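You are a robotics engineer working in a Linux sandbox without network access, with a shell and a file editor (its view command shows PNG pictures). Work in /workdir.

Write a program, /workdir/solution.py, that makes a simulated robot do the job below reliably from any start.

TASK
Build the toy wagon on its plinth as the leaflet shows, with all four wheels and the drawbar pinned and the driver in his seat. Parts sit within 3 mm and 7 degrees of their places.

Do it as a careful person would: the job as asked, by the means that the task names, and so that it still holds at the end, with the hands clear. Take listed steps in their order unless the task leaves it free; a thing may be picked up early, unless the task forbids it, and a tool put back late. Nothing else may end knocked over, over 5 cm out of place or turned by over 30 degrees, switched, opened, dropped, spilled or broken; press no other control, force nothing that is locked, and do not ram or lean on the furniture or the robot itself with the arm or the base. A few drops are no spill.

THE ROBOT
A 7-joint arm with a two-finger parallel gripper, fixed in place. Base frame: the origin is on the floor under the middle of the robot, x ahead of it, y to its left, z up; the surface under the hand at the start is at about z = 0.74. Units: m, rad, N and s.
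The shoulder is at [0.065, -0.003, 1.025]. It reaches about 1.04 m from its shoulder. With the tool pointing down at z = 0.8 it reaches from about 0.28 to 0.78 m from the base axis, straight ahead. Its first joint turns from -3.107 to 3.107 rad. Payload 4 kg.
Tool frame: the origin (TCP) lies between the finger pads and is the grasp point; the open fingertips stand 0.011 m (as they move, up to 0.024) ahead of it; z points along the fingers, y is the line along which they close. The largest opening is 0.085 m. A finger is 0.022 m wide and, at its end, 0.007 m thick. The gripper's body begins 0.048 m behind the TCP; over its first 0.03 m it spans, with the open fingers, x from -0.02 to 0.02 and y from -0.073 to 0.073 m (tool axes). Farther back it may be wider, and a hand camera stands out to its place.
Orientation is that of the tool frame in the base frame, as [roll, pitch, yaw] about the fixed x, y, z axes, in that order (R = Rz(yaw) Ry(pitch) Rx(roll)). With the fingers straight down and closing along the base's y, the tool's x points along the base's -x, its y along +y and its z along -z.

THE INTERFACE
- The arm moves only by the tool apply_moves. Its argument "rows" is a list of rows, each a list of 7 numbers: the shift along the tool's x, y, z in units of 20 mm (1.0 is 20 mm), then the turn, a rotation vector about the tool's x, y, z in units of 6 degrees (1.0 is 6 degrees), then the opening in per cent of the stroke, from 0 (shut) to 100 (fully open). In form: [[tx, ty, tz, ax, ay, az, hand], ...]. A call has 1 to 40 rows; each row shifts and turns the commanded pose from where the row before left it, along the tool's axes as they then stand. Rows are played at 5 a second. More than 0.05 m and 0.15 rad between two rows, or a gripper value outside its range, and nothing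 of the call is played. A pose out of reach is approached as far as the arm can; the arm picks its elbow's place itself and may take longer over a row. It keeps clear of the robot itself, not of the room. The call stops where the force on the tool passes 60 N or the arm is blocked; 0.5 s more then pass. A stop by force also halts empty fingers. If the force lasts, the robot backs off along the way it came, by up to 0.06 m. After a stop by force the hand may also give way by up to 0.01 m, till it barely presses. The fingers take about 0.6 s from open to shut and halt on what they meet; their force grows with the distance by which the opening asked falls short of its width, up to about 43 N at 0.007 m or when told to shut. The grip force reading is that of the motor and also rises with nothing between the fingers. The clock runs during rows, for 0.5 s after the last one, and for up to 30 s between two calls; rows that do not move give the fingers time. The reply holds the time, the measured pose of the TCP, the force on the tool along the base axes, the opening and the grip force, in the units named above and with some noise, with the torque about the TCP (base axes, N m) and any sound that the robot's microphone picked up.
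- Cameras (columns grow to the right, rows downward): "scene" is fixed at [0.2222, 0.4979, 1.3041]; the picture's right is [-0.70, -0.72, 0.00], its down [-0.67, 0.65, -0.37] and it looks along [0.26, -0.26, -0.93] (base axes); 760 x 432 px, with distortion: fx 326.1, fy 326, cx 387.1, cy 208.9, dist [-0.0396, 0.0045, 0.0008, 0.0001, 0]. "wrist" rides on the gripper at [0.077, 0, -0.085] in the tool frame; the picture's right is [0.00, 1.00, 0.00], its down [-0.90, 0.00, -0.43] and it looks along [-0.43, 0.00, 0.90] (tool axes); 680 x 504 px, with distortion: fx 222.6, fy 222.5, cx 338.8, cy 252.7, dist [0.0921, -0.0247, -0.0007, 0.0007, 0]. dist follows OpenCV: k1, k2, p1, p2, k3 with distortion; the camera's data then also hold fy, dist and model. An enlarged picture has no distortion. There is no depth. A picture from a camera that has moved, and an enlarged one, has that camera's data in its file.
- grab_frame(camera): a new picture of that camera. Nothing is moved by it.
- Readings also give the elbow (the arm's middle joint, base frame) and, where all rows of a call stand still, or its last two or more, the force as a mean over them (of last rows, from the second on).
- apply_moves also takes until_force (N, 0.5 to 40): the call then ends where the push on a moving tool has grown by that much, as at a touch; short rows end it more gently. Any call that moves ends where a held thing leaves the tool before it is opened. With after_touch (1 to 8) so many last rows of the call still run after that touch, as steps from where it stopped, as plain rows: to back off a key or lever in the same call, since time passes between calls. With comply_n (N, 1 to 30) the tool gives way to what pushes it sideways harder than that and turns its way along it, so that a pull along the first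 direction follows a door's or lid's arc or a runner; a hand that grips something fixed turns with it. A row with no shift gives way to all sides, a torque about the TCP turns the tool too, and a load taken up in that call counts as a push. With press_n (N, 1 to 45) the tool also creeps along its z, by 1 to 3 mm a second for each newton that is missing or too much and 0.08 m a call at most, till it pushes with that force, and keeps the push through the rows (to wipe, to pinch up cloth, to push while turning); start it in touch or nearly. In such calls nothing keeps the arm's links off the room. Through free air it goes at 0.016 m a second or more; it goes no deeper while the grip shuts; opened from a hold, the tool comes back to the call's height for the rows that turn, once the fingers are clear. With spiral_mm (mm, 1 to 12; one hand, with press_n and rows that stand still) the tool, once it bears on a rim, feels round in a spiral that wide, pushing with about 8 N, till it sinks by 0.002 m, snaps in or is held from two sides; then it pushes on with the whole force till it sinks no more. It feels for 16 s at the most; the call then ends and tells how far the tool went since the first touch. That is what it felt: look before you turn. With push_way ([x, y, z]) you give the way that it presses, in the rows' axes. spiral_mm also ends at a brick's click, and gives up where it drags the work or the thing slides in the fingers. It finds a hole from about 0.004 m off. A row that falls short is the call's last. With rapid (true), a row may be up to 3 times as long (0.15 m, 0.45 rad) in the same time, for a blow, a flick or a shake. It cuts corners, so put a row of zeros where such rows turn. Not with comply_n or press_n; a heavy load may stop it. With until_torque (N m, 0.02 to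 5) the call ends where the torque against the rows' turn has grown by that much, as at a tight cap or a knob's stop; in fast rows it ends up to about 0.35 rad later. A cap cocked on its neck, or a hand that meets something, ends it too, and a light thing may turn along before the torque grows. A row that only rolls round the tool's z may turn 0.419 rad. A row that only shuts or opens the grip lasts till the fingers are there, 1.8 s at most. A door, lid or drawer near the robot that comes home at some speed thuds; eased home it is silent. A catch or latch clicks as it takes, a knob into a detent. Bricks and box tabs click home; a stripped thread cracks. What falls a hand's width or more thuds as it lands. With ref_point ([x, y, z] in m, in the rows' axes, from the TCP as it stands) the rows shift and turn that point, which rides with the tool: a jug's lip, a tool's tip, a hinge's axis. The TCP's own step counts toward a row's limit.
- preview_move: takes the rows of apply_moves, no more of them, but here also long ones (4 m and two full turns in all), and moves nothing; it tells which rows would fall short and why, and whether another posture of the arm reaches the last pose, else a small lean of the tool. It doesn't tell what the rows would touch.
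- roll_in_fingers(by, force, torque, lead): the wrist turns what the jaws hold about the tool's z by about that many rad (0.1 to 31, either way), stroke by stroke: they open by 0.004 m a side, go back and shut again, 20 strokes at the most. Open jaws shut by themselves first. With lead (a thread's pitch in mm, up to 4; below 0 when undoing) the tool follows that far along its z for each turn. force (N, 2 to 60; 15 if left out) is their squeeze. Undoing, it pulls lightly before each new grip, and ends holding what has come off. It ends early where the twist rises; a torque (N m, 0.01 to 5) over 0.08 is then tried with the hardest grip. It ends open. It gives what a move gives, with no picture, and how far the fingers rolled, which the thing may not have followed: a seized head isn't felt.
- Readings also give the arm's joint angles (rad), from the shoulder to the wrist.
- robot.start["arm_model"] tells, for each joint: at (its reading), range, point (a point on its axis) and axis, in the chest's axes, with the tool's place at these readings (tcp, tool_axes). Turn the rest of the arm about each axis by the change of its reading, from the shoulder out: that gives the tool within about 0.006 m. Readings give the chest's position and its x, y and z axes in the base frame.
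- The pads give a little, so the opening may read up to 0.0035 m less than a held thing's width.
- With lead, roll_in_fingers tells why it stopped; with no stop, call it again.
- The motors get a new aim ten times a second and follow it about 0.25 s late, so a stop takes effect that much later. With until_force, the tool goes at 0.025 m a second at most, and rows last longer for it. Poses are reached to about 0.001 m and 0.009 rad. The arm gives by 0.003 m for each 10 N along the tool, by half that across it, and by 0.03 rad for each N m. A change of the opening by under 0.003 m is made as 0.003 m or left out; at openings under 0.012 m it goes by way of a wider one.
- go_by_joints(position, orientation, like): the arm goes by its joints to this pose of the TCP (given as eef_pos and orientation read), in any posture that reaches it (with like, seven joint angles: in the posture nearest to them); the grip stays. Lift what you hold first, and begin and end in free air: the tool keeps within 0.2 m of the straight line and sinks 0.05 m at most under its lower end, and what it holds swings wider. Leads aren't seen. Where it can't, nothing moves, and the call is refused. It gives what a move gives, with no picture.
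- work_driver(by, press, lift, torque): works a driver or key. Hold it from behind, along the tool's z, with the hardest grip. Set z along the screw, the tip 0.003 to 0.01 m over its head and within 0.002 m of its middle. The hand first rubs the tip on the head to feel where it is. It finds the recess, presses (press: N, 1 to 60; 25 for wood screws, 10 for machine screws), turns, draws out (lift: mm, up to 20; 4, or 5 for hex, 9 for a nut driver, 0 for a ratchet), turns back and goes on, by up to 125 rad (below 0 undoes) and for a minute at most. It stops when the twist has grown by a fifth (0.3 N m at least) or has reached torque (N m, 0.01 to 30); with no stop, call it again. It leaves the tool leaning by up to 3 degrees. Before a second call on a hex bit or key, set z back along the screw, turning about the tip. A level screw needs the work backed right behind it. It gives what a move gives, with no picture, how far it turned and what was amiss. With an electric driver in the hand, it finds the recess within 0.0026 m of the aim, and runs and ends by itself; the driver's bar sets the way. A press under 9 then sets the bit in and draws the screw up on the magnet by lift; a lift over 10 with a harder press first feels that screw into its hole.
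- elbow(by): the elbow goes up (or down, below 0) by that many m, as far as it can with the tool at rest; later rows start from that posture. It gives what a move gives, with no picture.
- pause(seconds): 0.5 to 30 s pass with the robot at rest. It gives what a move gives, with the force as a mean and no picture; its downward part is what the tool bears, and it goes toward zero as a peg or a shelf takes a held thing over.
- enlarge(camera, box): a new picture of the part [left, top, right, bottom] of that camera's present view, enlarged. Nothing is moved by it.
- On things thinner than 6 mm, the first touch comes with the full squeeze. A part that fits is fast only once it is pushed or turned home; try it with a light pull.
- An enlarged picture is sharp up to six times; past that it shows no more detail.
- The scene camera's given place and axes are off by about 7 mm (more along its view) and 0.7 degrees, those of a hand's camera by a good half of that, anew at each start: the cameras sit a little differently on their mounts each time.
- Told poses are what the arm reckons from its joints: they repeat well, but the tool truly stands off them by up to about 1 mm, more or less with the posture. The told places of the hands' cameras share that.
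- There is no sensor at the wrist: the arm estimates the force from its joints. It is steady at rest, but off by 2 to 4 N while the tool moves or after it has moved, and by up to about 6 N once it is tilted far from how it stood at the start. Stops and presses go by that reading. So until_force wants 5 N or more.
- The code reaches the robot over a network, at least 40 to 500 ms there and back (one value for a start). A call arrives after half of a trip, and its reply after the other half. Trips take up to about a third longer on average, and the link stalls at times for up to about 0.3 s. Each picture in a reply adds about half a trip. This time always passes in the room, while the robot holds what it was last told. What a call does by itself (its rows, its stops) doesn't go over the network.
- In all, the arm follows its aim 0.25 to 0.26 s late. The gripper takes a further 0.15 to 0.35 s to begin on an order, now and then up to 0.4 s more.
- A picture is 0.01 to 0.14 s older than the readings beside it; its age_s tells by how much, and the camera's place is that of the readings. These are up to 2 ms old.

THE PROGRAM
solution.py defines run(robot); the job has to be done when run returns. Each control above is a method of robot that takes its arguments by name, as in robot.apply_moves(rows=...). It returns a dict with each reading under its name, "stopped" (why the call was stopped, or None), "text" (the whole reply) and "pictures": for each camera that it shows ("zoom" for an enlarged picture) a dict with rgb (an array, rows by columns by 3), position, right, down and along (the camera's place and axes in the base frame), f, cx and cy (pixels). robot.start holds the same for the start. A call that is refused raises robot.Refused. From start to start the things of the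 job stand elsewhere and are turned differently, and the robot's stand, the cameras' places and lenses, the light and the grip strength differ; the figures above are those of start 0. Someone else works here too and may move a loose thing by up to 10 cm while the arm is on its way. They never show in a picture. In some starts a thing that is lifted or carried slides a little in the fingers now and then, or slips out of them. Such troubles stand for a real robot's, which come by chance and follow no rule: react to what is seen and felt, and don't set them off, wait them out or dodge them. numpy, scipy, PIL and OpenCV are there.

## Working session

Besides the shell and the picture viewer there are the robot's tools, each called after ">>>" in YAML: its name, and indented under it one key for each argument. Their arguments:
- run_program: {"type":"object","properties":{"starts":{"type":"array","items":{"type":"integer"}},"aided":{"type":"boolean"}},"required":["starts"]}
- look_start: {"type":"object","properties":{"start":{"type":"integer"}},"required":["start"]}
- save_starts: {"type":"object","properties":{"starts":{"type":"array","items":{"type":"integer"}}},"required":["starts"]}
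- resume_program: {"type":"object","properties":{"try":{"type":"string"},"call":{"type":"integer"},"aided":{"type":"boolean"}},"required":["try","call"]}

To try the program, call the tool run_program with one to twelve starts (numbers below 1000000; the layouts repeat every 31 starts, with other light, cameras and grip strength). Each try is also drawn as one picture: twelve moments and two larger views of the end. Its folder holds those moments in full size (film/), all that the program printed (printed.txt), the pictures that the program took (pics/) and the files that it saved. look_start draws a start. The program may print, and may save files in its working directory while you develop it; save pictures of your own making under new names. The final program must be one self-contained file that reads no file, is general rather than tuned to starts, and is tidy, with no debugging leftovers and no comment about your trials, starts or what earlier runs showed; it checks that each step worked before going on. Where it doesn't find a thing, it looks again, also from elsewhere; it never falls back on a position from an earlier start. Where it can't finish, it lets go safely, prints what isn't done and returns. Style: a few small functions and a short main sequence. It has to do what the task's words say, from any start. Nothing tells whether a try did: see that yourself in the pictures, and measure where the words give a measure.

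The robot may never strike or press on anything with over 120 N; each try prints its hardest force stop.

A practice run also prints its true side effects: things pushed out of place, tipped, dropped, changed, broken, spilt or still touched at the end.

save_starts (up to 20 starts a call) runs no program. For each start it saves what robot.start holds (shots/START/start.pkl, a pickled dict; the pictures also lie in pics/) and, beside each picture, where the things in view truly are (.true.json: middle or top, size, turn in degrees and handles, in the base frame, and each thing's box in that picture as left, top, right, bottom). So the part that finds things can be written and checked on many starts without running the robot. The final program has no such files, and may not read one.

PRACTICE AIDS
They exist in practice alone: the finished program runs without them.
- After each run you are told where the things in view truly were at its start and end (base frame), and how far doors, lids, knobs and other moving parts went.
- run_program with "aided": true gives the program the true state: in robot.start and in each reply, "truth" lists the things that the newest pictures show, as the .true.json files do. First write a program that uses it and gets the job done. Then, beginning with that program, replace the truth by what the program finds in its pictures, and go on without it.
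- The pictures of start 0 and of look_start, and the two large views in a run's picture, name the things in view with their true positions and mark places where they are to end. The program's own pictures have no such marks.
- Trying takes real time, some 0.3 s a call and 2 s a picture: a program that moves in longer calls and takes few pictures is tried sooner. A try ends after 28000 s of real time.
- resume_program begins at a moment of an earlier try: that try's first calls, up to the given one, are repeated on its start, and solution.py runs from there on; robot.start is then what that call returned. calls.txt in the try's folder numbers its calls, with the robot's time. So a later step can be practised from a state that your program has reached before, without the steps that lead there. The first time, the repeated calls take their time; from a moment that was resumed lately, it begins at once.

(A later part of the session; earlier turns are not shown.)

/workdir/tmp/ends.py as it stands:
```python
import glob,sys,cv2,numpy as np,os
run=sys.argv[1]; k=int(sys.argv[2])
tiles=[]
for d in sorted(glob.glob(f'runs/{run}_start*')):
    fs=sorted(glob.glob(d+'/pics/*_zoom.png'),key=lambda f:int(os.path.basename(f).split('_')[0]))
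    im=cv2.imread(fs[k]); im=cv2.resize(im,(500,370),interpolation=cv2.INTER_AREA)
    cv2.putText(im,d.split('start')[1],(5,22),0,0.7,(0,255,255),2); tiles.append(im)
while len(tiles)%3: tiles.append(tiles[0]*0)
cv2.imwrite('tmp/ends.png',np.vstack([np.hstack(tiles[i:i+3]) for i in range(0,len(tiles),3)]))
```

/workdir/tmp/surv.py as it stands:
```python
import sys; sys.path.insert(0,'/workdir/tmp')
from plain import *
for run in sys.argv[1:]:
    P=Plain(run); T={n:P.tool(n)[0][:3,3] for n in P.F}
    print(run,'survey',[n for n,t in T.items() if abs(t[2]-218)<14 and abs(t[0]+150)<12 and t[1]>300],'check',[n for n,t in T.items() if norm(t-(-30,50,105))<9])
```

>>> run_program:
  starts: [15500,15502,15503,15505,15506,15507,15508,15509,15510,15512,15514,15515]
  aided: false

```text
start 15500: the program ran to its end; ended at 2043 s after 814 calls; force stops 0; side effects: none; picture: runs/063_start15500/film.png
truly, at the start (base frame, m): wooden linchpin middle [0.345, 0.687, 0.759], turned 57.0 degrees; wooden linchpin middle [0.373, 0.537, 0.759], turned -121.0 degrees; wooden linchpin middle [0.527, 0.524, 0.759], turned -134.0 degrees; wooden linchpin middle [0.707, 0.172, 0.759], turned -102.0 degrees; wagon wheel middle [0.394, 0.476, 0.783], turned 41.0 degrees; wagon wheel middle [0.462, 0.535, 0.783], turned 41.0 degrees; wagon wheel middle [0.65, 0.181, 0.783], turned 41.0 degrees; wagon wheel middle [0.718, 0.24, 0.783], turned 41.0 degrees; turned stake middle [0.304, 0.597, 0.789], turned -49.0 degrees; turned stake middle [0.338, 0.626, 0.789], turned -49.0 degrees; turned stake middle [0.334, 0.563, 0.789], turned -49.0 degrees; turned stake middle [0.368, 0.592, 0.789], turned -49.0 degrees; side rail middle [0.541, 0.191, 0.757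], turned 102.0 degrees; side rail middle [0.468, 0.131, 0.757], turned -135.0 degrees; drawbar middle [0.186, 0.497, 0.757], turned -90.0 degrees; wagon seat middle [0.442, 0.25, 0.773], turned 98.0 degrees
truly, at the end (base frame, m): wooden linchpin middle [0.495, 0.305, 0.812], turned -136.0 degrees; wooden linchpin middle [0.565, 0.263, 0.79], turned -125.0 degrees; wooden linchpin middle [0.464, 0.38, 0.79], turned 54.0 degrees; wooden linchpin middle [0.659, 0.345, 0.79], turned 8.0 degrees; wooden linchpin middle [0.557, 0.462, 0.79], turned 53.0 degrees; wagon wheel middle [0.475, 0.367, 0.787], turned -139.0 degrees; wagon wheel middle [0.569, 0.449, 0.787], turned -139.0 degrees; wagon wheel middle [0.555, 0.276, 0.787], turned 41.0 degrees; wagon wheel middle [0.648, 0.357, 0.787], turned 41.0 degrees; turned stake middle [0.537, 0.379, 0.837], turned -83.0 degrees; turned stake middle [0.642, 0.395, 0.837], turned 157.0 degrees; turned stake middle [0.574, 0.336, 0.837], turned -151.0 degrees; turned stake middle [0.605, 0.438, 0.837], turned -104.0 degrees; side rail middle [0.608, 0.365, 0.864], turned -49.0 degrees; side rail middle [0.571, 0.408, 0.864], turned -49.0 degrees; drawbar middle [0.466, 0.278, 0.792], turned -47.0 degrees
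Setback: the linchpin has slipped out of the fingers
Setback: the stake has slipped out of the fingers
Setback: the stake has left its place
The wagon is built.

start 15502: the program ran to its end; ended at 1390 s after 648 calls; force stops 0; side effects: none; picture: runs/063_start15502/film.png
truly, at the start (base frame, m): wooden linchpin middle [0.092, 0.427, 0.759], turned 34.0 degrees; wooden linchpin middle [0.159, 0.541, 0.759], turned -101.0 degrees; wooden linchpin middle [0.143, 0.353, 0.759], turned 153.0 degrees; wooden linchpin middle [0.576, 0.149, 0.759], turned -170.0 degrees; wooden linchpin middle [0.357, 0.305, 0.759], turned 23.0 degrees; wagon wheel middle [0.234, 0.502, 0.783], turned 50.0 degrees; wagon wheel middle [0.292, 0.57, 0.783], turned 50.0 degrees; wagon wheel middle [0.532, 0.25, 0.783], turned 50.0 degrees; wagon wheel middle [0.59, 0.319, 0.783], turned 50.0 degrees; turned stake middle [0.127, 0.607, 0.789], turned -40.0 degrees; turned stake middle [0.156, 0.641, 0.789], turned -40.0 degrees; turned stake middle [0.161, 0.578, 0.789], turned -40.0 degrees; turned stake middle [0.19, 0.612, 0.789], turned -40.0 degrees; side rail middle [0.675, 0.32, 0.757], turned -66.0 degrees; side rail middle [0.696, 0.159, 0.757], turned 116.0 degrees; drawbar middle [0.19, 0.686, 0.757], turned -126.0 degrees
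truly, at the end (base frame, m): wooden linchpin middle [0.436, 0.318, 0.79], turned 60.0 degrees; wooden linchpin middle [0.36, 0.347, 0.812], turned -37.0 degrees; wooden linchpin middle [0.397, 0.512, 0.79], turned 129.0 degrees; wooden linchpin middle [0.516, 0.413, 0.79], turned -95.0 degrees; wooden linchpin middle [0.317, 0.417, 0.79], turned 85.0 degrees; wagon wheel middle [0.33, 0.406, 0.787], turned -130.0 degrees; wagon wheel middle [0.41, 0.501, 0.787], turned 50.0 degrees; wagon wheel middle [0.423, 0.329, 0.787], turned 50.0 degrees; wagon wheel middle [0.502, 0.424, 0.787], turned 51.0 degrees; turned stake middle [0.433, 0.391, 0.837], turned -95.0 degrees; turned stake middle [0.39, 0.427, 0.837], turned -71.0 degrees; turned stake middle [0.49, 0.46, 0.837], turned -111.0 degrees; turned stake middle [0.447, 0.496, 0.837], turned -97.0 degrees; side rail middle [0.419, 0.461, 0.864], turned -39.0 degrees; side rail middle [0.462, 0.426, 0.864], turned 141.0 degrees; drawbar middle [0.335, 0.317, 0.792], turned -40.0 degrees
The wagon is built.

start 15503: the program ran to its end; ended at 1662 s after 675 calls; force stops 0; side effects: none; picture: runs/063_start15503/film.png
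truly, at the start (base frame, m): wooden linchpin middle [0.271, 0.577, 0.759], turned -2.0 degrees; wooden linchpin middle [0.358, 0.492, 0.759], turned -129.0 degrees; wooden linchpin middle [0.484, 0.265, 0.759], turned -104.0 degrees; wooden linchpin middle [0.469, 0.17, 0.759], turned -111.0 degrees; wooden linchpin middle [0.863, 0.152, 0.757], turned 119.0 degrees; wagon wheel middle [0.449, 0.448, 0.783], turned 38.0 degrees; wagon wheel middle [0.519, 0.504, 0.783], turned 38.0 degrees; wagon wheel middle [0.69, 0.142, 0.783], turned 38.0 degrees; wagon wheel middle [0.761, 0.198, 0.783], turned 38.0 degrees; turned stake middle [0.365, 0.573, 0.789], turned -52.0 degrees; turned stake middle [0.4, 0.601, 0.789], turned -52.0 degrees; turned stake middle [0.392, 0.538, 0.789], turned -52.0 degrees; turned stake middle [0.428, 0.565, 0.789], turned -52.0 degrees; side rail middle [0.625, -0.024, 0.757], turned 45.0 degrees; side rail middle [0.833, 0.06, 0.757], turned 109.0 degrees; drawbar middle [0.579, 0.436, 0.757], turned -32.0 degrees
truly, at the end (base frame, m): wooden linchpin middle [0.513, 0.349, 0.79], turned -130.0 degrees; wooden linchpin middle [0.541, 0.273, 0.812], turned -116.0 degrees; wooden linchpin middle [0.611, 0.426, 0.79], turned -87.0 degrees; wooden linchpin middle [0.706, 0.305, 0.79], turned 18.0 degrees; wooden linchpin middle [0.609, 0.228, 0.79], turned -108.0 degrees; wagon wheel middle [0.523, 0.337, 0.787], turned -142.0 degrees; wagon wheel middle [0.62, 0.414, 0.787], turned 39.0 degrees; wagon wheel middle [0.696, 0.318, 0.787], turned 38.0 degrees; wagon wheel middle [0.599, 0.24, 0.787], turned -142.0 degrees; turned stake middle [0.586, 0.344, 0.837], turned -97.0 degrees; turned stake middle [0.621, 0.3, 0.837],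 turned -7.0 degrees; turned stake middle [0.692, 0.356, 0.837], turned 27.0 degrees; turned stake middle [0.657, 0.4, 0.837], turned -8.0 degrees; side rail middle [0.621, 0.373, 0.864], turned 128.0 degrees; side rail middle [0.656, 0.328, 0.864], turned 128.0 degrees; drawbar middle [0.509, 0.248, 0.792], turned -53.0 degrees
Setback: the fingers have missed the drawbar
The wagon is built.

start 15505: the program ran to its end; ended at 1741 s after 700 calls; force stops 0; side effects: none; picture: runs/063_start15505/film.png
truly, at the start (base frame, m): wooden linchpin middle [0.131, 0.479, 0.759], turned -59.0 degrees; wooden linchpin middle [-0.024, 0.631, 0.759], turned -126.0 degrees; wooden linchpin middle [0.251, 0.398, 0.759], turned 76.0 degrees; wooden linchpin middle [0.492, 0.118, 0.759], turned 40.0 degrees; wooden linchpin middle [0.513, 0.382, 0.759], turned 40.0 degrees; wagon wheel middle [0.221, 0.548, 0.783], turned 51.0 degrees; wagon wheel middle [0.278, 0.618, 0.783], turned 51.0 degrees; wagon wheel middle [0.525, 0.303, 0.783], turned 51.0 degrees; wagon wheel middle [0.581, 0.373, 0.783], turned 51.0 degrees; turned stake middle [0.112, 0.651, 0.789], turned -39.0 degrees; turned stake middle [0.14, 0.686, 0.789], turned -39.0 degrees; turned stake middle [0.147, 0.623, 0.789], turned -39.0 degrees; turned stake middle [0.175, 0.658, 0.789], turned -39.0 degrees; side rail middle [0.642, 0.359, 0.757], turned -22.0 degrees; side rail middle [0.691, 0.204, 0.757], turned 159.0 degrees; drawbar middle [0.249, 0.468, 0.757], turned -38.0 degrees
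truly, at the end (base frame, m): wooden linchpin middle [0.385, 0.562, 0.79], turned 107.0 degrees; wooden linchpin middle [0.351, 0.397, 0.812], turned -66.0 degrees; wooden linchpin middle [0.427, 0.369, 0.79], turned -114.0 degrees; wooden linchpin middle [0.505, 0.465, 0.79], turned -103.0 degrees; wooden linchpin middle [0.307, 0.466, 0.79], turned -115.0 degrees; wagon wheel middle [0.32, 0.455, 0.787], turned 51.0 degrees; wagon wheel middle [0.398, 0.552, 0.787], turned -129.0 degrees; wagon wheel middle [0.414, 0.379, 0.787], turned 51.0 degrees; wagon wheel middle [0.492, 0.476, 0.787], turned 51.0 degrees; turned stake middle [0.379, 0.477, 0.837], turned -69.0 degrees; turned stake middle [0.423, 0.441, 0.837], turned -39.0 degrees; turned stake middle [0.479, 0.511, 0.837], turned -24.0 degrees; turned stake middle [0.436, 0.547, 0.837], turned -69.0 degrees; side rail middle [0.407, 0.512, 0.864], turned -39.0 degrees; side rail middle [0.451, 0.476, 0.864], turned -39.0 degrees; drawbar middle [0.326, 0.366, 0.792], turned -39.0 degrees
Setback: the linchpin has slipped out of the fingers
The wagon is built.

start 15506: the program ran to its end; ended at 2004 s after 796 calls; force stops 0; side effects: none; picture: runs/063_start15506/film.png
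truly, at the start (base frame, m): wooden linchpin middle [0.377, 0.465, 0.759], turned 30.0 degrees; wooden linchpin middle [0.338, 0.262, 0.759], turned -50.0 degrees; wooden linchpin middle [0.244, 0.314, 0.759], turned 156.0 degrees; wooden linchpin middle [0.503, 0.027, 0.759], turned 89.0 degrees; wooden linchpin middle [0.49, 0.06, 0.759], turned -115.0 degrees; wagon wheel middle [0.275, 0.442, 0.783], turned 43.0 degrees; wagon wheel middle [0.341, 0.503, 0.783], turned 43.0 degrees; wagon wheel middle [0.542, 0.157, 0.783], turned 43.0 degrees; wagon wheel middle [0.607, 0.218, 0.783], turned 43.0 degrees; turned stake middle [0.181, 0.559, 0.789], turned -47.0 degrees; turned stake middle [0.213, 0.589, 0.789], turned -47.0 degrees; turned stake middle [0.211, 0.526, 0.789], turned -47.0 degrees; turned stake middle [0.244, 0.557, 0.789], turned -47.0 degrees; side rail middle [0.685, 0.197, 0.757], turned 146.0 degrees; side rail middle [0.497, 0.2, 0.757], turned 126.0 degrees; drawbar middle [0.151, 0.616, 0.757], turned -32.0 degrees
truly, at the end (base frame, m): wooden linchpin middle [0.453, 0.236, 0.79], turned 57.0 degrees; wooden linchpin middle [0.347, 0.349, 0.79], turned 58.0 degrees; wooden linchpin middle [0.438, 0.433, 0.79], turned -83.0 degrees; wooden linchpin middle [0.381, 0.274, 0.812], turned 2.0 degrees; wooden linchpin middle [0.543, 0.32, 0.79], turned -81.0 degrees; wagon wheel middle [0.359, 0.336, 0.787], turned -137.0 degrees; wagon wheel middle [0.45, 0.421, 0.787], turned -137.0 degrees; wagon wheel middle [0.441, 0.248, 0.787], turned -137.0 degrees; wagon wheel middle [0.532, 0.332, 0.787], turned -137.0 degrees; turned stake middle [0.42, 0.35, 0.837], turned -47.0 degrees; turned stake middle [0.524, 0.37, 0.837], turned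 -35.0 degrees; turned stake middle [0.486, 0.411, 0.837], turned -47.0 degrees; turned stake middle [0.459, 0.308, 0.837], turned 29.0 degrees; side rail middle [0.453, 0.38, 0.864], turned 133.0 degrees; side rail middle [0.491, 0.34, 0.864], turned -47.0 degrees; drawbar middle [0.352, 0.248, 0.792], turned -47.0 degrees
Setback: the linchpin has slipped out of the fingers
Setback: the linchpin has slipped out of the fingers
Setback: the linchpin has slipped out of the fingers
Setback: the stake has slipped out of the fingers
The wagon is built.

start 15507: the program ran to its end; ended at 1445 s after 678 calls; force stops 0; side effects: none; picture: runs/063_start15507/film.png
truly, at the start (base frame, m): wooden linchpin middle [0.195, 0.726, 0.754], turned -116.0 degrees; wooden linchpin middle [0.361, 0.668, 0.759], turned 50.0 degrees; wooden linchpin middle [0.205, 0.65, 0.759], turned -74.0 degrees; wooden linchpin middle [0.774, 0.129, 0.759], turned -173.0 degrees; wooden linchpin middle [0.435, 0.325, 0.759], turned 121.0 degrees; wagon wheel middle [0.347, 0.532, 0.783], turned 41.0 degrees; wagon wheel middle [0.415, 0.591, 0.783], turned 41.0 degrees; wagon wheel middle [0.604, 0.238, 0.783], turned 41.0 degrees; wagon wheel middle [0.671, 0.297, 0.783], turned 41.0 degrees; turned stake middle [0.257, 0.652, 0.789], turned -49.0 degrees; turned stake middle [0.291, 0.682, 0.789], turned -49.0 degrees; turned stake middle [0.286, 0.618, 0.789], turned -49.0 degrees; turned stake middle [0.32, 0.648, 0.789], turned -49.0 degrees; side rail middle [0.565, 0.319, 0.757], turned 68.0 degrees; side rail middle [0.705, 0.057, 0.757], turned -75.0 degrees; drawbar middle [0.304, 0.409, 0.757], turned -83.0 degrees
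truly, at the end (base frame, m): wooden linchpin middle [0.519, 0.319, 0.79], turned -37.0 degrees; wooden linchpin middle [0.612, 0.401, 0.79], turned -86.0 degrees; wooden linchpin middle [0.51, 0.517, 0.79], turned 57.0 degrees; wooden linchpin middle [0.448, 0.36, 0.812], turned -146.0 degrees; wooden linchpin middle [0.416, 0.435, 0.79], turned -103.0 degrees; wagon wheel middle [0.427, 0.423, 0.787], turned 41.0 degrees; wagon wheel middle [0.521, 0.505, 0.787], turned 41.0 degrees; wagon wheel middle [0.507, 0.332, 0.787], turned -139.0 degrees; wagon wheel middle [0.6, 0.414, 0.787], turned 41.0 degrees; turned stake middle [0.526, 0.392, 0.837], turned 131.0 degrees; turned stake middle [0.489, 0.434, 0.837], turned -4.0 degrees; turned stake middle [0.594, 0.452, 0.837], turned -19.0 degrees; turned stake middle [0.557, 0.493, 0.837], turned -35.0 degrees; side rail middle [0.523, 0.464, 0.864], turned -49.0 degrees; side rail middle [0.56, 0.421, 0.864], turned -49.0 degrees; drawbar middle [0.419, 0.334, 0.792], turned -49.0 degrees
The wagon is built.

start 15508: the program ran to its end; ended at 1474 s after 675 calls; force stops 0; side effects: none; picture: runs/063_start15508/film.png
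truly, at the start (base frame, m): wooden linchpin middle [0.285, 0.734, 0.759], turned 44.0 degrees; wooden linchpin middle [0.333, 0.626, 0.759], turned 10.0 degrees; wooden linchpin middle [0.273, 0.554, 0.759], turned -80.0 degrees; wooden linchpin middle [0.676, 0.092, 0.759], turned 110.0 degrees; wagon wheel middle [0.323, 0.526, 0.783], turned 42.0 degrees; wagon wheel middle [0.39, 0.586, 0.783], turned 42.0 degrees; wagon wheel middle [0.584, 0.236, 0.783], turned 42.0 degrees; wagon wheel middle [0.651, 0.296, 0.783], turned 42.0 degrees; turned stake middle [0.231, 0.645, 0.789], turned -48.0 degrees; turned stake middle [0.265, 0.675, 0.789], turned -48.0 degrees; turned stake middle [0.261, 0.612, 0.789], turned -48.0 degrees; turned stake middle [0.295, 0.642, 0.789], turned -48.0 degrees; side rail middle [0.516, 0.298, 0.757], turned 125.0 degrees; side rail middle [0.8, 0.172, 0.757], turned 63.0 degrees; drawbar middle [0.228, 0.442, 0.757], turned 64.0 degrees; wagon seat middle [0.328, 0.298, 0.773], turned -67.0 degrees
truly, at the end (base frame, m): wooden linchpin middle [0.426, 0.357, 0.812], turned -122.0 degrees; wooden linchpin middle [0.486, 0.514, 0.79], turned 121.0 degrees; wooden linchpin middle [0.59, 0.399, 0.79], turned 53.0 degrees; wooden linchpin middle [0.394, 0.431, 0.79], turned 77.0 degrees; wooden linchpin middle [0.497, 0.316, 0.79], turned 143.0 degrees; wagon wheel middle [0.405, 0.419, 0.787], turned -138.0 degrees; wagon wheel middle [0.497, 0.502, 0.787], turned -138.0 degrees; wagon wheel middle [0.486, 0.329, 0.787], turned 42.0 degrees; wagon wheel middle [0.578, 0.412, 0.787], turned 42.0 degrees; turned stake middle [0.467, 0.431, 0.837], turned -78.0 degrees; turned stake middle [0.504, 0.389, 0.837], turned 101.0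 degrees; turned stake middle [0.571, 0.449, 0.837], turned 117.0 degrees; turned stake middle [0.534, 0.491, 0.837], turned -93.0 degrees; side rail middle [0.501, 0.461, 0.864], turned -48.0 degrees; side rail middle [0.538, 0.419, 0.864], turned 132.0 degrees; drawbar middle [0.397, 0.33, 0.792], turned -48.0 degrees
Setback: the seat has slipped out of the fingers
The wagon is built.

start 15509: the program ran to its end; ended at 1444 s after 651 calls; force stops 0; side effects: none; picture: runs/063_start15509/film.png
truly, at the start (base frame, m): wooden linchpin middle [0.328, -0.09, 0.759], turned -23.0 degrees; wooden linchpin middle [0.605, 0.244, 0.759], turned -63.0 degrees; wooden linchpin middle [0.33, 0.035, 0.759], turned -92.0 degrees; wooden linchpin middle [0.393, -0.296, 0.759], turned -155.0 degrees; wooden linchpin middle [0.291, -0.109, 0.759], turned 173.0 degrees; wagon wheel middle [0.468, 0.085, 0.783], turned 1.0 degrees; wagon wheel middle [0.558, 0.086, 0.783], turned 1.0 degrees; wagon wheel middle [0.473, -0.305, 0.783], turned 1.0 degrees; wagon wheel middle [0.563, -0.304, 0.783], turned 1.0 degrees; turned stake middle [0.477, 0.235, 0.789], turned -89.0 degrees; turned stake middle [0.522, 0.235, 0.789], turned -89.0 degrees; turned stake middle [0.478, 0.19, 0.789], turned -89.0 degrees; turned stake middle [0.523, 0.19, 0.789], turned -89.0 degrees; side rail middle [0.615, -0.225, 0.757], turned 40.0 degrees; side rail middle [0.491, -0.495, 0.757], turned 18.0 degrees; drawbar middle [0.374, 0.318, 0.757], turned -66.0 degrees
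truly, at the end (base frame, m): wooden linchpin middle [0.585, -0.186, 0.79], turned 33.0 degrees; wooden linchpin middle [0.459, -0.032, 0.79], turned 11.0 degrees; wooden linchpin middle [0.461, -0.187, 0.79], turned -147.0 degrees; wooden linchpin middle [0.434, -0.11, 0.812], turned 168.0 degrees; wooden linchpin middle [0.583, -0.031, 0.79], turned -112.0 degrees; wagon wheel middle [0.459, -0.05, 0.787], turned 1.0 degrees; wagon wheel middle [0.583, -0.048, 0.787], turned 1.0 degrees; wagon wheel middle [0.461, -0.17, 0.787], turned -179.0 degrees; wagon wheel middle [0.585, -0.169, 0.787], turned 1.0 degrees; turned stake middle [0.515, -0.137, 0.837], turned -134.0 degrees; turned stake middle [0.514, -0.082, 0.837], turned -135.0 degrees; turned stake middle [0.605, -0.136, 0.837], turned -121.0 degrees; turned stake middle [0.604, -0.08, 0.837], turned -136.0 degrees; side rail middle [0.559, -0.081, 0.864], turned 91.0 degrees; side rail middle [0.56, -0.137, 0.864], turned 90.0 degrees; drawbar middle [0.395, -0.111, 0.792], turned -89.0 degrees
The wagon is built.

start 15510: the program ran to its end; ended at 1934 s after 803 calls; force stops 0; side effects: none; picture: runs/063_start15510/film.png
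truly, at the start (base frame, m): wooden linchpin middle [0.139, 0.678, 0.759], turned -175.0 degrees; wooden linchpin middle [0.203, 0.743, 0.759], turned 58.0 degrees; wooden linchpin middle [0.108, 0.455, 0.759], turned -159.0 degrees; wooden linchpin middle [0.692, 0.177, 0.759], turned 18.0 degrees; wagon wheel middle [0.278, 0.52, 0.783], turned 52.0 degrees; wagon wheel middle [0.334, 0.59, 0.783], turned 52.0 degrees; wagon wheel middle [0.585, 0.279, 0.783], turned 52.0 degrees; wagon wheel middle [0.64, 0.349, 0.783], turned 52.0 degrees; turned stake middle [0.167, 0.621, 0.789], turned -38.0 degrees; turned stake middle [0.195, 0.657, 0.789], turned -38.0 degrees; turned stake middle [0.203, 0.593, 0.789], turned -38.0 degrees; turned stake middle [0.231, 0.629, 0.789], turned -38.0 degrees; side rail middle [0.803, 0.201, 0.757], turned -42.0 degrees; side rail middle [0.572, 0.407, 0.757], turned 80.0 degrees; drawbar middle [0.41, 0.295, 0.757], turned 98.0 degrees; wagon seat middle [0.641, 0.055, 0.773], turned 155.0 degrees
truly, at the end (base frame, m): wooden linchpin middle [0.41, 0.37, 0.812], turned -80.0 degrees; wooden linchpin middle [0.365, 0.438, 0.79], turned 87.0 degrees; wooden linchpin middle [0.442, 0.536, 0.79], turned -136.0 degrees; wooden linchpin middle [0.563, 0.44, 0.79], turned 40.0 degrees; wooden linchpin middle [0.486, 0.343, 0.79], turned -71.0 degrees; wagon wheel middle [0.378, 0.428, 0.787], turned -128.0 degrees; wagon wheel middle [0.455, 0.525, 0.787], turned -128.0 degrees; wagon wheel middle [0.473, 0.353, 0.787], turned 52.0 degrees; wagon wheel middle [0.549, 0.451, 0.787], turned -128.0 degrees; turned stake middle [0.481, 0.415, 0.837], turned 93.0 degrees; turned stake middle [0.437, 0.45, 0.837], turned -85.0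 degrees; turned stake middle [0.537, 0.486, 0.837], turned -141.0 degrees; turned stake middle [0.493, 0.521, 0.837], turned -68.0 degrees; side rail middle [0.465, 0.486, 0.864], turned -38.0 degrees; side rail middle [0.508, 0.45, 0.864], turned -39.0 degrees; drawbar middle [0.385, 0.34, 0.792], turned -39.0 degrees
Setback: the fingers have missed the linchpin
Setback: the linchpin has slipped out of the fingers
Setback: something is in the way
Setback: the stake has slipped out of the fingers
Setback: the side rail has slipped out of the fingers
The wagon is built.

start 15512: the program ran to its end; ended at 1523 s after 690 calls; force stops 0; side effects: none; picture: runs/063_start15512/film.png
truly, at the start (base frame, m): wooden linchpin middle [0.427, 0.345, 0.759], turned 165.0 degrees; wooden linchpin middle [0.453, 0.643, 0.759], turned -60.0 degrees; wooden linchpin middle [0.691, 0.248, 0.759], turned 51.0 degrees; wooden linchpin middle [0.363, 0.302, 0.759], turned -126.0 degrees; wagon wheel middle [0.328, 0.56, 0.783], turned 49.0 degrees; wagon wheel middle [0.387, 0.628, 0.783], turned 49.0 degrees; wagon wheel middle [0.62, 0.302, 0.783], turned 49.0 degrees; wagon wheel middle [0.68, 0.37, 0.783], turned 49.0 degrees; turned stake middle [0.222, 0.667, 0.789], turned -41.0 degrees; turned stake middle [0.252, 0.701, 0.789], turned -41.0 degrees; turned stake middle [0.256, 0.638, 0.789], turned -41.0 degrees; turned stake middle [0.286, 0.671, 0.789], turned -41.0 degrees; side rail middle [0.625, 0.097, 0.757], turned 61.0 degrees; side rail middle [0.803, 0.165, 0.757], turned 112.0 degrees; drawbar middle [0.591, 0.406, 0.757], turned 111.0 degrees; wagon seat middle [0.527, 0.166, 0.773], turned -51.0 degrees
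truly, at the end (base frame, m): wooden linchpin middle [0.45, 0.403, 0.812], turned 29.0 degrees; wooden linchpin middle [0.409, 0.474, 0.79], turned 17.0 degrees; wooden linchpin middle [0.491, 0.567, 0.79], turned -158.0 degrees; wooden linchpin middle [0.525, 0.372, 0.79], turned 104.0 degrees; wooden linchpin middle [0.607, 0.465, 0.79], turned 72.0 degrees; wagon wheel middle [0.422, 0.463, 0.787], turned 49.0 degrees; wagon wheel middle [0.504, 0.556, 0.787], turned 49.0 degrees; wagon wheel middle [0.594, 0.476, 0.787], turned 49.0 degrees; wagon wheel middle [0.512, 0.383, 0.787], turned -131.0 degrees; turned stake middle [0.482, 0.482, 0.837], turned -86.0 degrees; turned stake middle [0.524, 0.445, 0.837], turned 173.0 degrees; turned stake middle [0.583, 0.513, 0.837], turned 3.0 degrees; turned stake middle [0.541, 0.549, 0.837], turned -42.0 degrees; side rail middle [0.512, 0.516, 0.864], turned 139.0 degrees; side rail middle [0.554, 0.479, 0.864], turned 138.0 degrees; drawbar middle [0.424, 0.374, 0.792], turned -42.0 degrees
Setback: the stake has slipped out of the fingers
The wagon is built.

start 15514: the program ran to its end; ended at 1732 s after 662 calls; force stops 0; side effects: none; picture: runs/063_start15514/film.png
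truly, at the start (base frame, m): wooden linchpin middle [0.356, 0.236, 0.759], turned -52.0 degrees; wooden linchpin middle [0.242, 0.289, 0.759], turned -28.0 degrees; wooden linchpin middle [0.391, 0.565, 0.759], turned -23.0 degrees; wooden linchpin middle [0.712, 0.143, 0.759], turned 74.0 degrees; wooden linchpin middle [0.435, 0.082, 0.763], turned -152.0 degrees; wagon wheel middle [0.334, 0.43, 0.783], turned 47.0 degrees; wagon wheel middle [0.395, 0.496, 0.783], turned 47.0 degrees; wagon wheel middle [0.618, 0.164, 0.783], turned 47.0 degrees; wagon wheel middle [0.68, 0.229, 0.783], turned 47.0 degrees; turned stake middle [0.232, 0.541, 0.789], turned -43.0 degrees; turned stake middle [0.263, 0.574, 0.789], turned -43.0 degrees; turned stake middle [0.265, 0.51, 0.789], turned -43.0 degrees; turned stake middle [0.295, 0.543, 0.789], turned -43.0 degrees; side rail middle [0.552, 0.055, 0.757], turned -56.0 degrees; side rail middle [0.51, 0.229, 0.757], turned 145.0 degrees; drawbar middle [0.407, 0.377, 0.757], turned -59.0 degrees
truly, at the end (base frame, m): wooden linchpin middle [0.526, 0.236, 0.79], turned 76.0 degrees; wooden linchpin middle [0.413, 0.342, 0.79], turned -32.0 degrees; wooden linchpin middle [0.61, 0.327, 0.79], turned 126.0 degrees; wooden linchpin middle [0.451, 0.27, 0.812], turned -122.0 degrees; wooden linchpin middle [0.497, 0.433, 0.79], turned 102.0 degrees; wagon wheel middle [0.425, 0.331, 0.787], turned -133.0 degrees; wagon wheel middle [0.51, 0.421, 0.787], turned 47.0 degrees; wagon wheel middle [0.513, 0.248, 0.787], turned 47.0 degrees; wagon wheel middle [0.598, 0.338, 0.787], turned -133.0 degrees; turned stake middle [0.527, 0.31, 0.837], turned -74.0 degrees; turned stake middle [0.486, 0.348, 0.837], turned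 -88.0 degrees; turned stake middle [0.588, 0.375, 0.837], turned -73.0 degrees; turned stake middle [0.547, 0.414, 0.837], turned -87.0 degrees; side rail middle [0.517, 0.38, 0.864], turned -43.0 degrees; side rail middle [0.557, 0.342, 0.864], turned 137.0 degrees; drawbar middle [0.424, 0.242, 0.792], turned -43.0 degrees
The wagon is built.

start 15515: the program ran to its end; ended at 1615 s after 710 calls; force stops 0; side effects: none; picture: runs/063_start15515/film.png
truly, at the start (base frame, m): wooden linchpin middle [0.653, -0.16, 0.759], turned -28.0 degrees; wooden linchpin middle [0.77, -0.254, 0.759], turned 138.0 degrees; wooden linchpin middle [0.286, -0.339, 0.763], turned -155.0 degrees; wooden linchpin middle [0.155, -0.502, 0.759], turned -13.0 degrees; wooden linchpin middle [0.116, -0.758, 0.759], turned 11.0 degrees; wagon wheel middle [0.556, -0.339, 0.783], turned -48.0 degrees; wagon wheel middle [0.617, -0.406, 0.783], turned -48.0 degrees; wagon wheel middle [0.267, -0.601, 0.783], turned -48.0 degrees; wagon wheel middle [0.328, -0.668, 0.783], turned -48.0 degrees; turned stake middle [0.675, -0.247, 0.789], turned -138.0 degrees; turned stake middle [0.705, -0.28, 0.789], turned -138.0 degrees; turned stake middle [0.642, -0.277, 0.789], turned -138.0 degrees; turned stake middle [0.672, -0.31, 0.789], turned -138.0 degrees; side rail middle [0.28, -0.675, 0.757], turned 47.0 degrees; side rail middle [0.226, -0.793, 0.757], turned -135.0 degrees; drawbar middle [0.536, -0.428, 0.757], turned 77.0 degrees
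truly, at the end (base frame, m): wooden linchpin middle [0.461, -0.41, 0.79], turned 145.0 degrees; wooden linchpin middle [0.387, -0.444, 0.812], turned -68.0 degrees; wooden linchpin middle [0.545, -0.502, 0.79], turned 76.0 degrees; wooden linchpin middle [0.43, -0.606, 0.79], turned -44.0 degrees; wooden linchpin middle [0.347, -0.515, 0.79], turned -171.0 degrees; wagon wheel middle [0.449, -0.422, 0.787], turned 132.0 degrees; wagon wheel middle [0.532, -0.514, 0.787], turned -48.0 degrees; wagon wheel middle [0.36, -0.503, 0.787], turned -48.0 degrees; wagon wheel middle [0.443, -0.595, 0.787], turned -48.0 degrees; turned stake middle [0.461, -0.484, 0.837], turned 176.0 degrees; turned stake middle [0.42, -0.521, 0.837], turned -107.0 degrees; turned stake middle [0.48, -0.588, 0.837], turned 117.0 degrees; turned stake middle [0.522, -0.55, 0.837], turned 131.0 degrees; side rail middle [0.45, -0.554, 0.864], turned 42.0 degrees; side rail middle [0.492, -0.517, 0.864], turned -138.0 degrees; drawbar middle [0.36, -0.414, 0.792], turned -138.0 degrees
Setback: no way is found to take the drawbar
The wagon is built.
```

```bash
cd /workdir && export OMP_NUM_THREADS=1 && cmp solution.py tmp/solution_clean4.py && echo "solution.py = clean4"; cat runs/063_*/printed.txt | sort | uniq -c; python3 tmp/ends.py 063 -1; python3 tmp/endm.py 063 2>&1 | grep -v "^cal" | cut -c1-170
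```

```text
solution.py = clean4
      1 Setback: no way is found to take the drawbar
      1 Setback: something is in the way
      1 Setback: the fingers have missed the drawbar
      1 Setback: the fingers have missed the linchpin
      6 Setback: the linchpin has slipped out of the fingers
      1 Setback: the seat has slipped out of the fingers
      1 Setback: the side rail has slipped out of the fingers
      1 Setback: the stake has left its place
      4 Setback: the stake has slipped out of the fingers
     12 The wagon is built.
15500 views 2  | seat: up 0.0 aside 0.4 turn 1.0 (edges 0.86)  | driver: up 0.0 aside 0.8 turn 0.5 (edges 0.87)
15502 views 2  | seat: up 0.1 aside 0.6 turn 0.4 (edges 0.85)  | driver: up 0.2 aside 0.6 turn 0.3 (edges 0.88)
15503 views 2  | seat: up 0.1 aside 0.3 turn 0.4 (edges 0.88)  | driver: up 0.3 aside 0.7 turn 0.2 (edges 0.87)
15505 views 2  | seat: up -0.1 aside 0.3 turn 0.4 (edges 0.83)  | driver: up 0.2 aside 0.7 turn 0.5 (edges 0.88)
15506 views 2  | seat: up 0.0 aside 0.3 turn 0.2 (edges 0.84)  | driver: up 0.2 aside 0.8 turn 0.3 (edges 0.91)
15507 views 2  | seat: up -0.0 aside 0.3 turn 0.2 (edges 0.88)  | driver: up 0.3 aside 1.0 turn 0.4 (edges 0.86)
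15508 views 2  | seat: up 0.1 aside 0.6 turn 0.7 (edges 0.87)  | driver: up 0.1 aside 0.9 turn 0.5 (edges 0.87)
15509 views 2  | seat: up -0.0 aside 0.2 turn 0.2 (edges 0.85)  | driver: up 0.3 aside 0.4 turn 0.1 (edges 0.89)
15510 views 2  | seat: up -0.1 aside 0.3 turn 0.2 (edges 0.88)  | driver: up 0.2 aside 0.2 turn 0.2 (edges 0.88)
15512 views 2  | seat: up -0.1 aside 0.3 turn 0.3 (edges 0.86)  | driver: up 0.2 aside 1.0 turn 0.5 (edges 0.87)
15514 views 2  | seat: up 0.2 aside 0.3 turn 0.8 (edges 0.83)  | driver: up 0.2 aside 0.4 turn 0.6 (edges 0.84)
15515 views 2  | seat: up 0.2 aside 0.7 turn 1.2 (edges 0.85)  | driver: up 0.2 aside 0.3 turn 0.7 (edges 0.87)
```

View /workdir/tmp/ends.png

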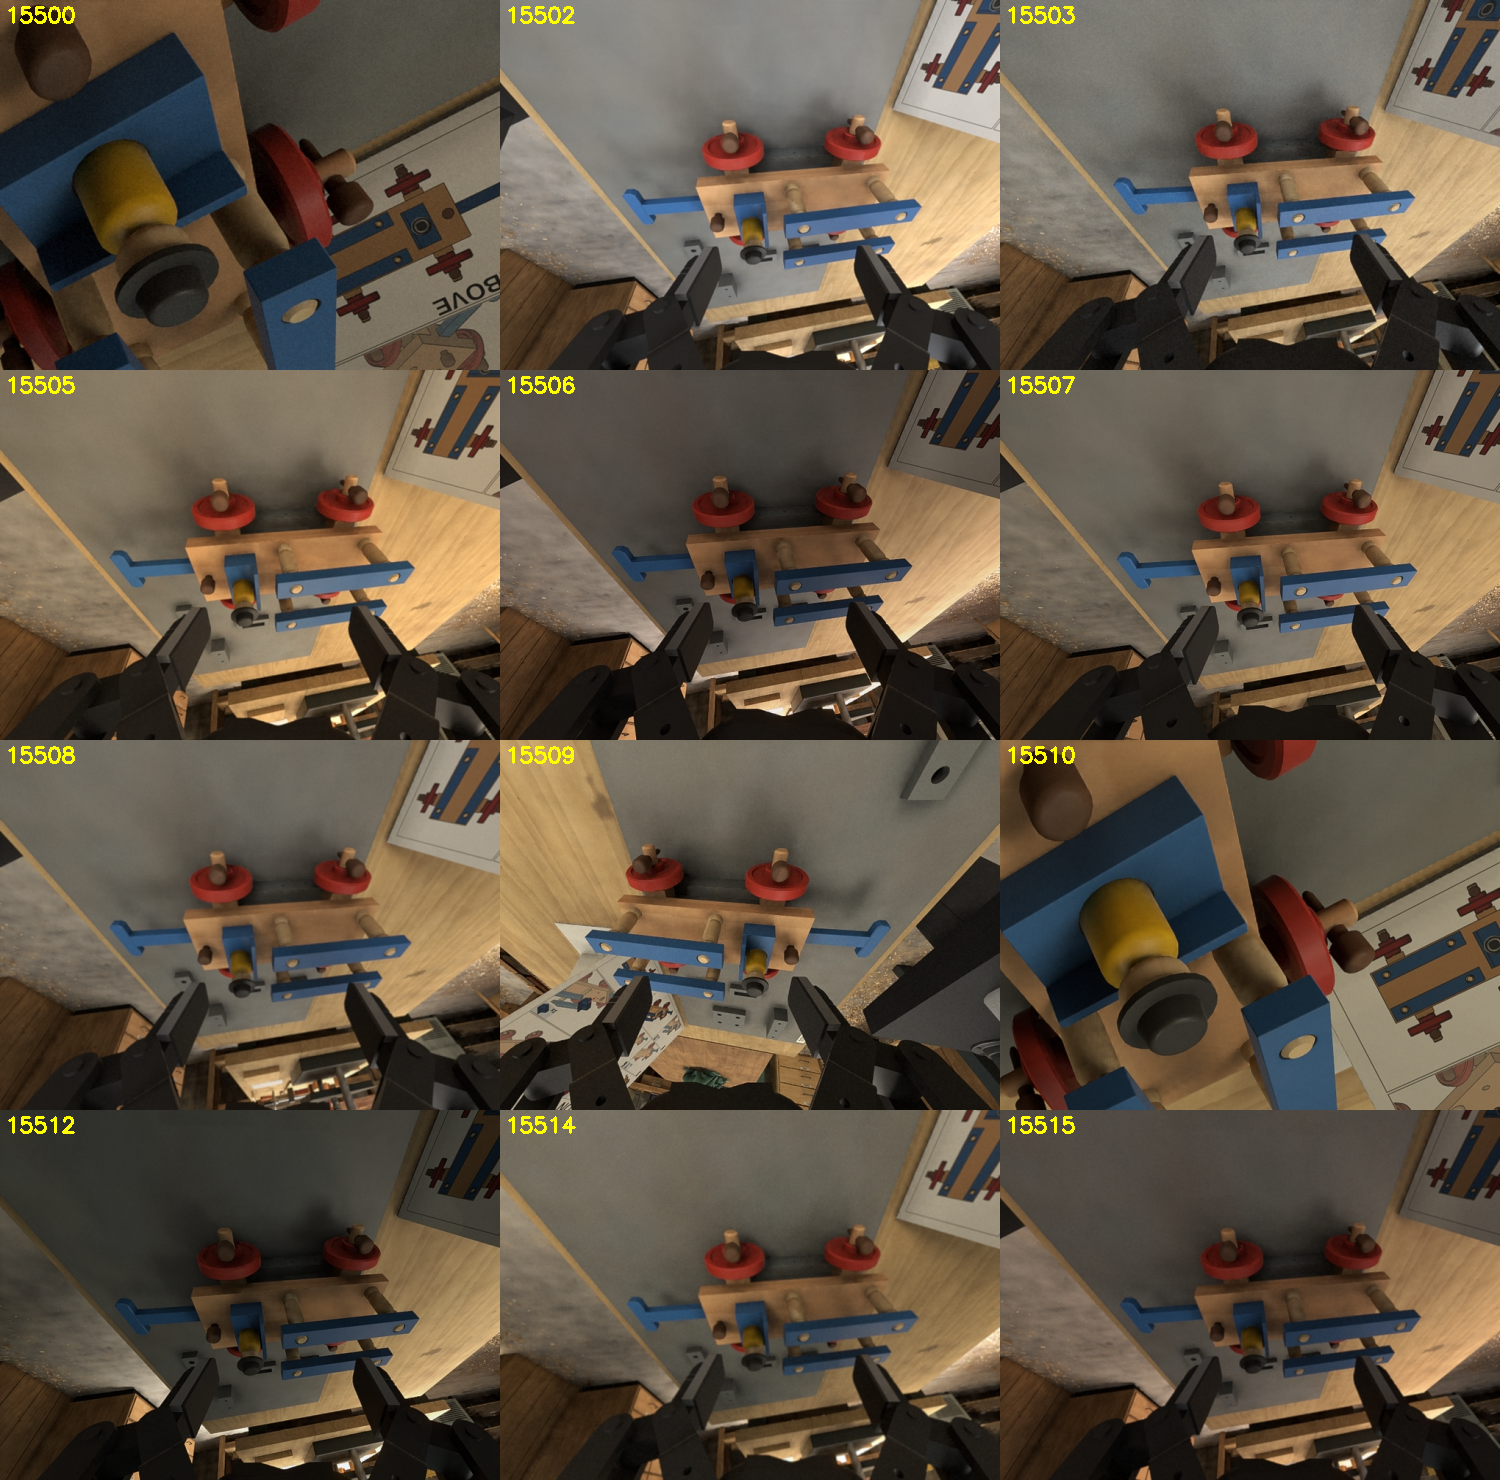

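```bash
cd /workdir && export OMP_NUM_THREADS=1; python3 tmp/surv.py 063_start15500 063_start15510 063_start15515 2>&1 | grep -v "^cal" | cut -c1-300
```

```text
063_start15500 survey [22, 337, 557, 679] check []
063_start15510 survey [16, 182, 282, 598, 622, 691] check [626, 700, 725, 794]
063_start15515 survey [15, 434] check [442, 616, 646, 709]
```

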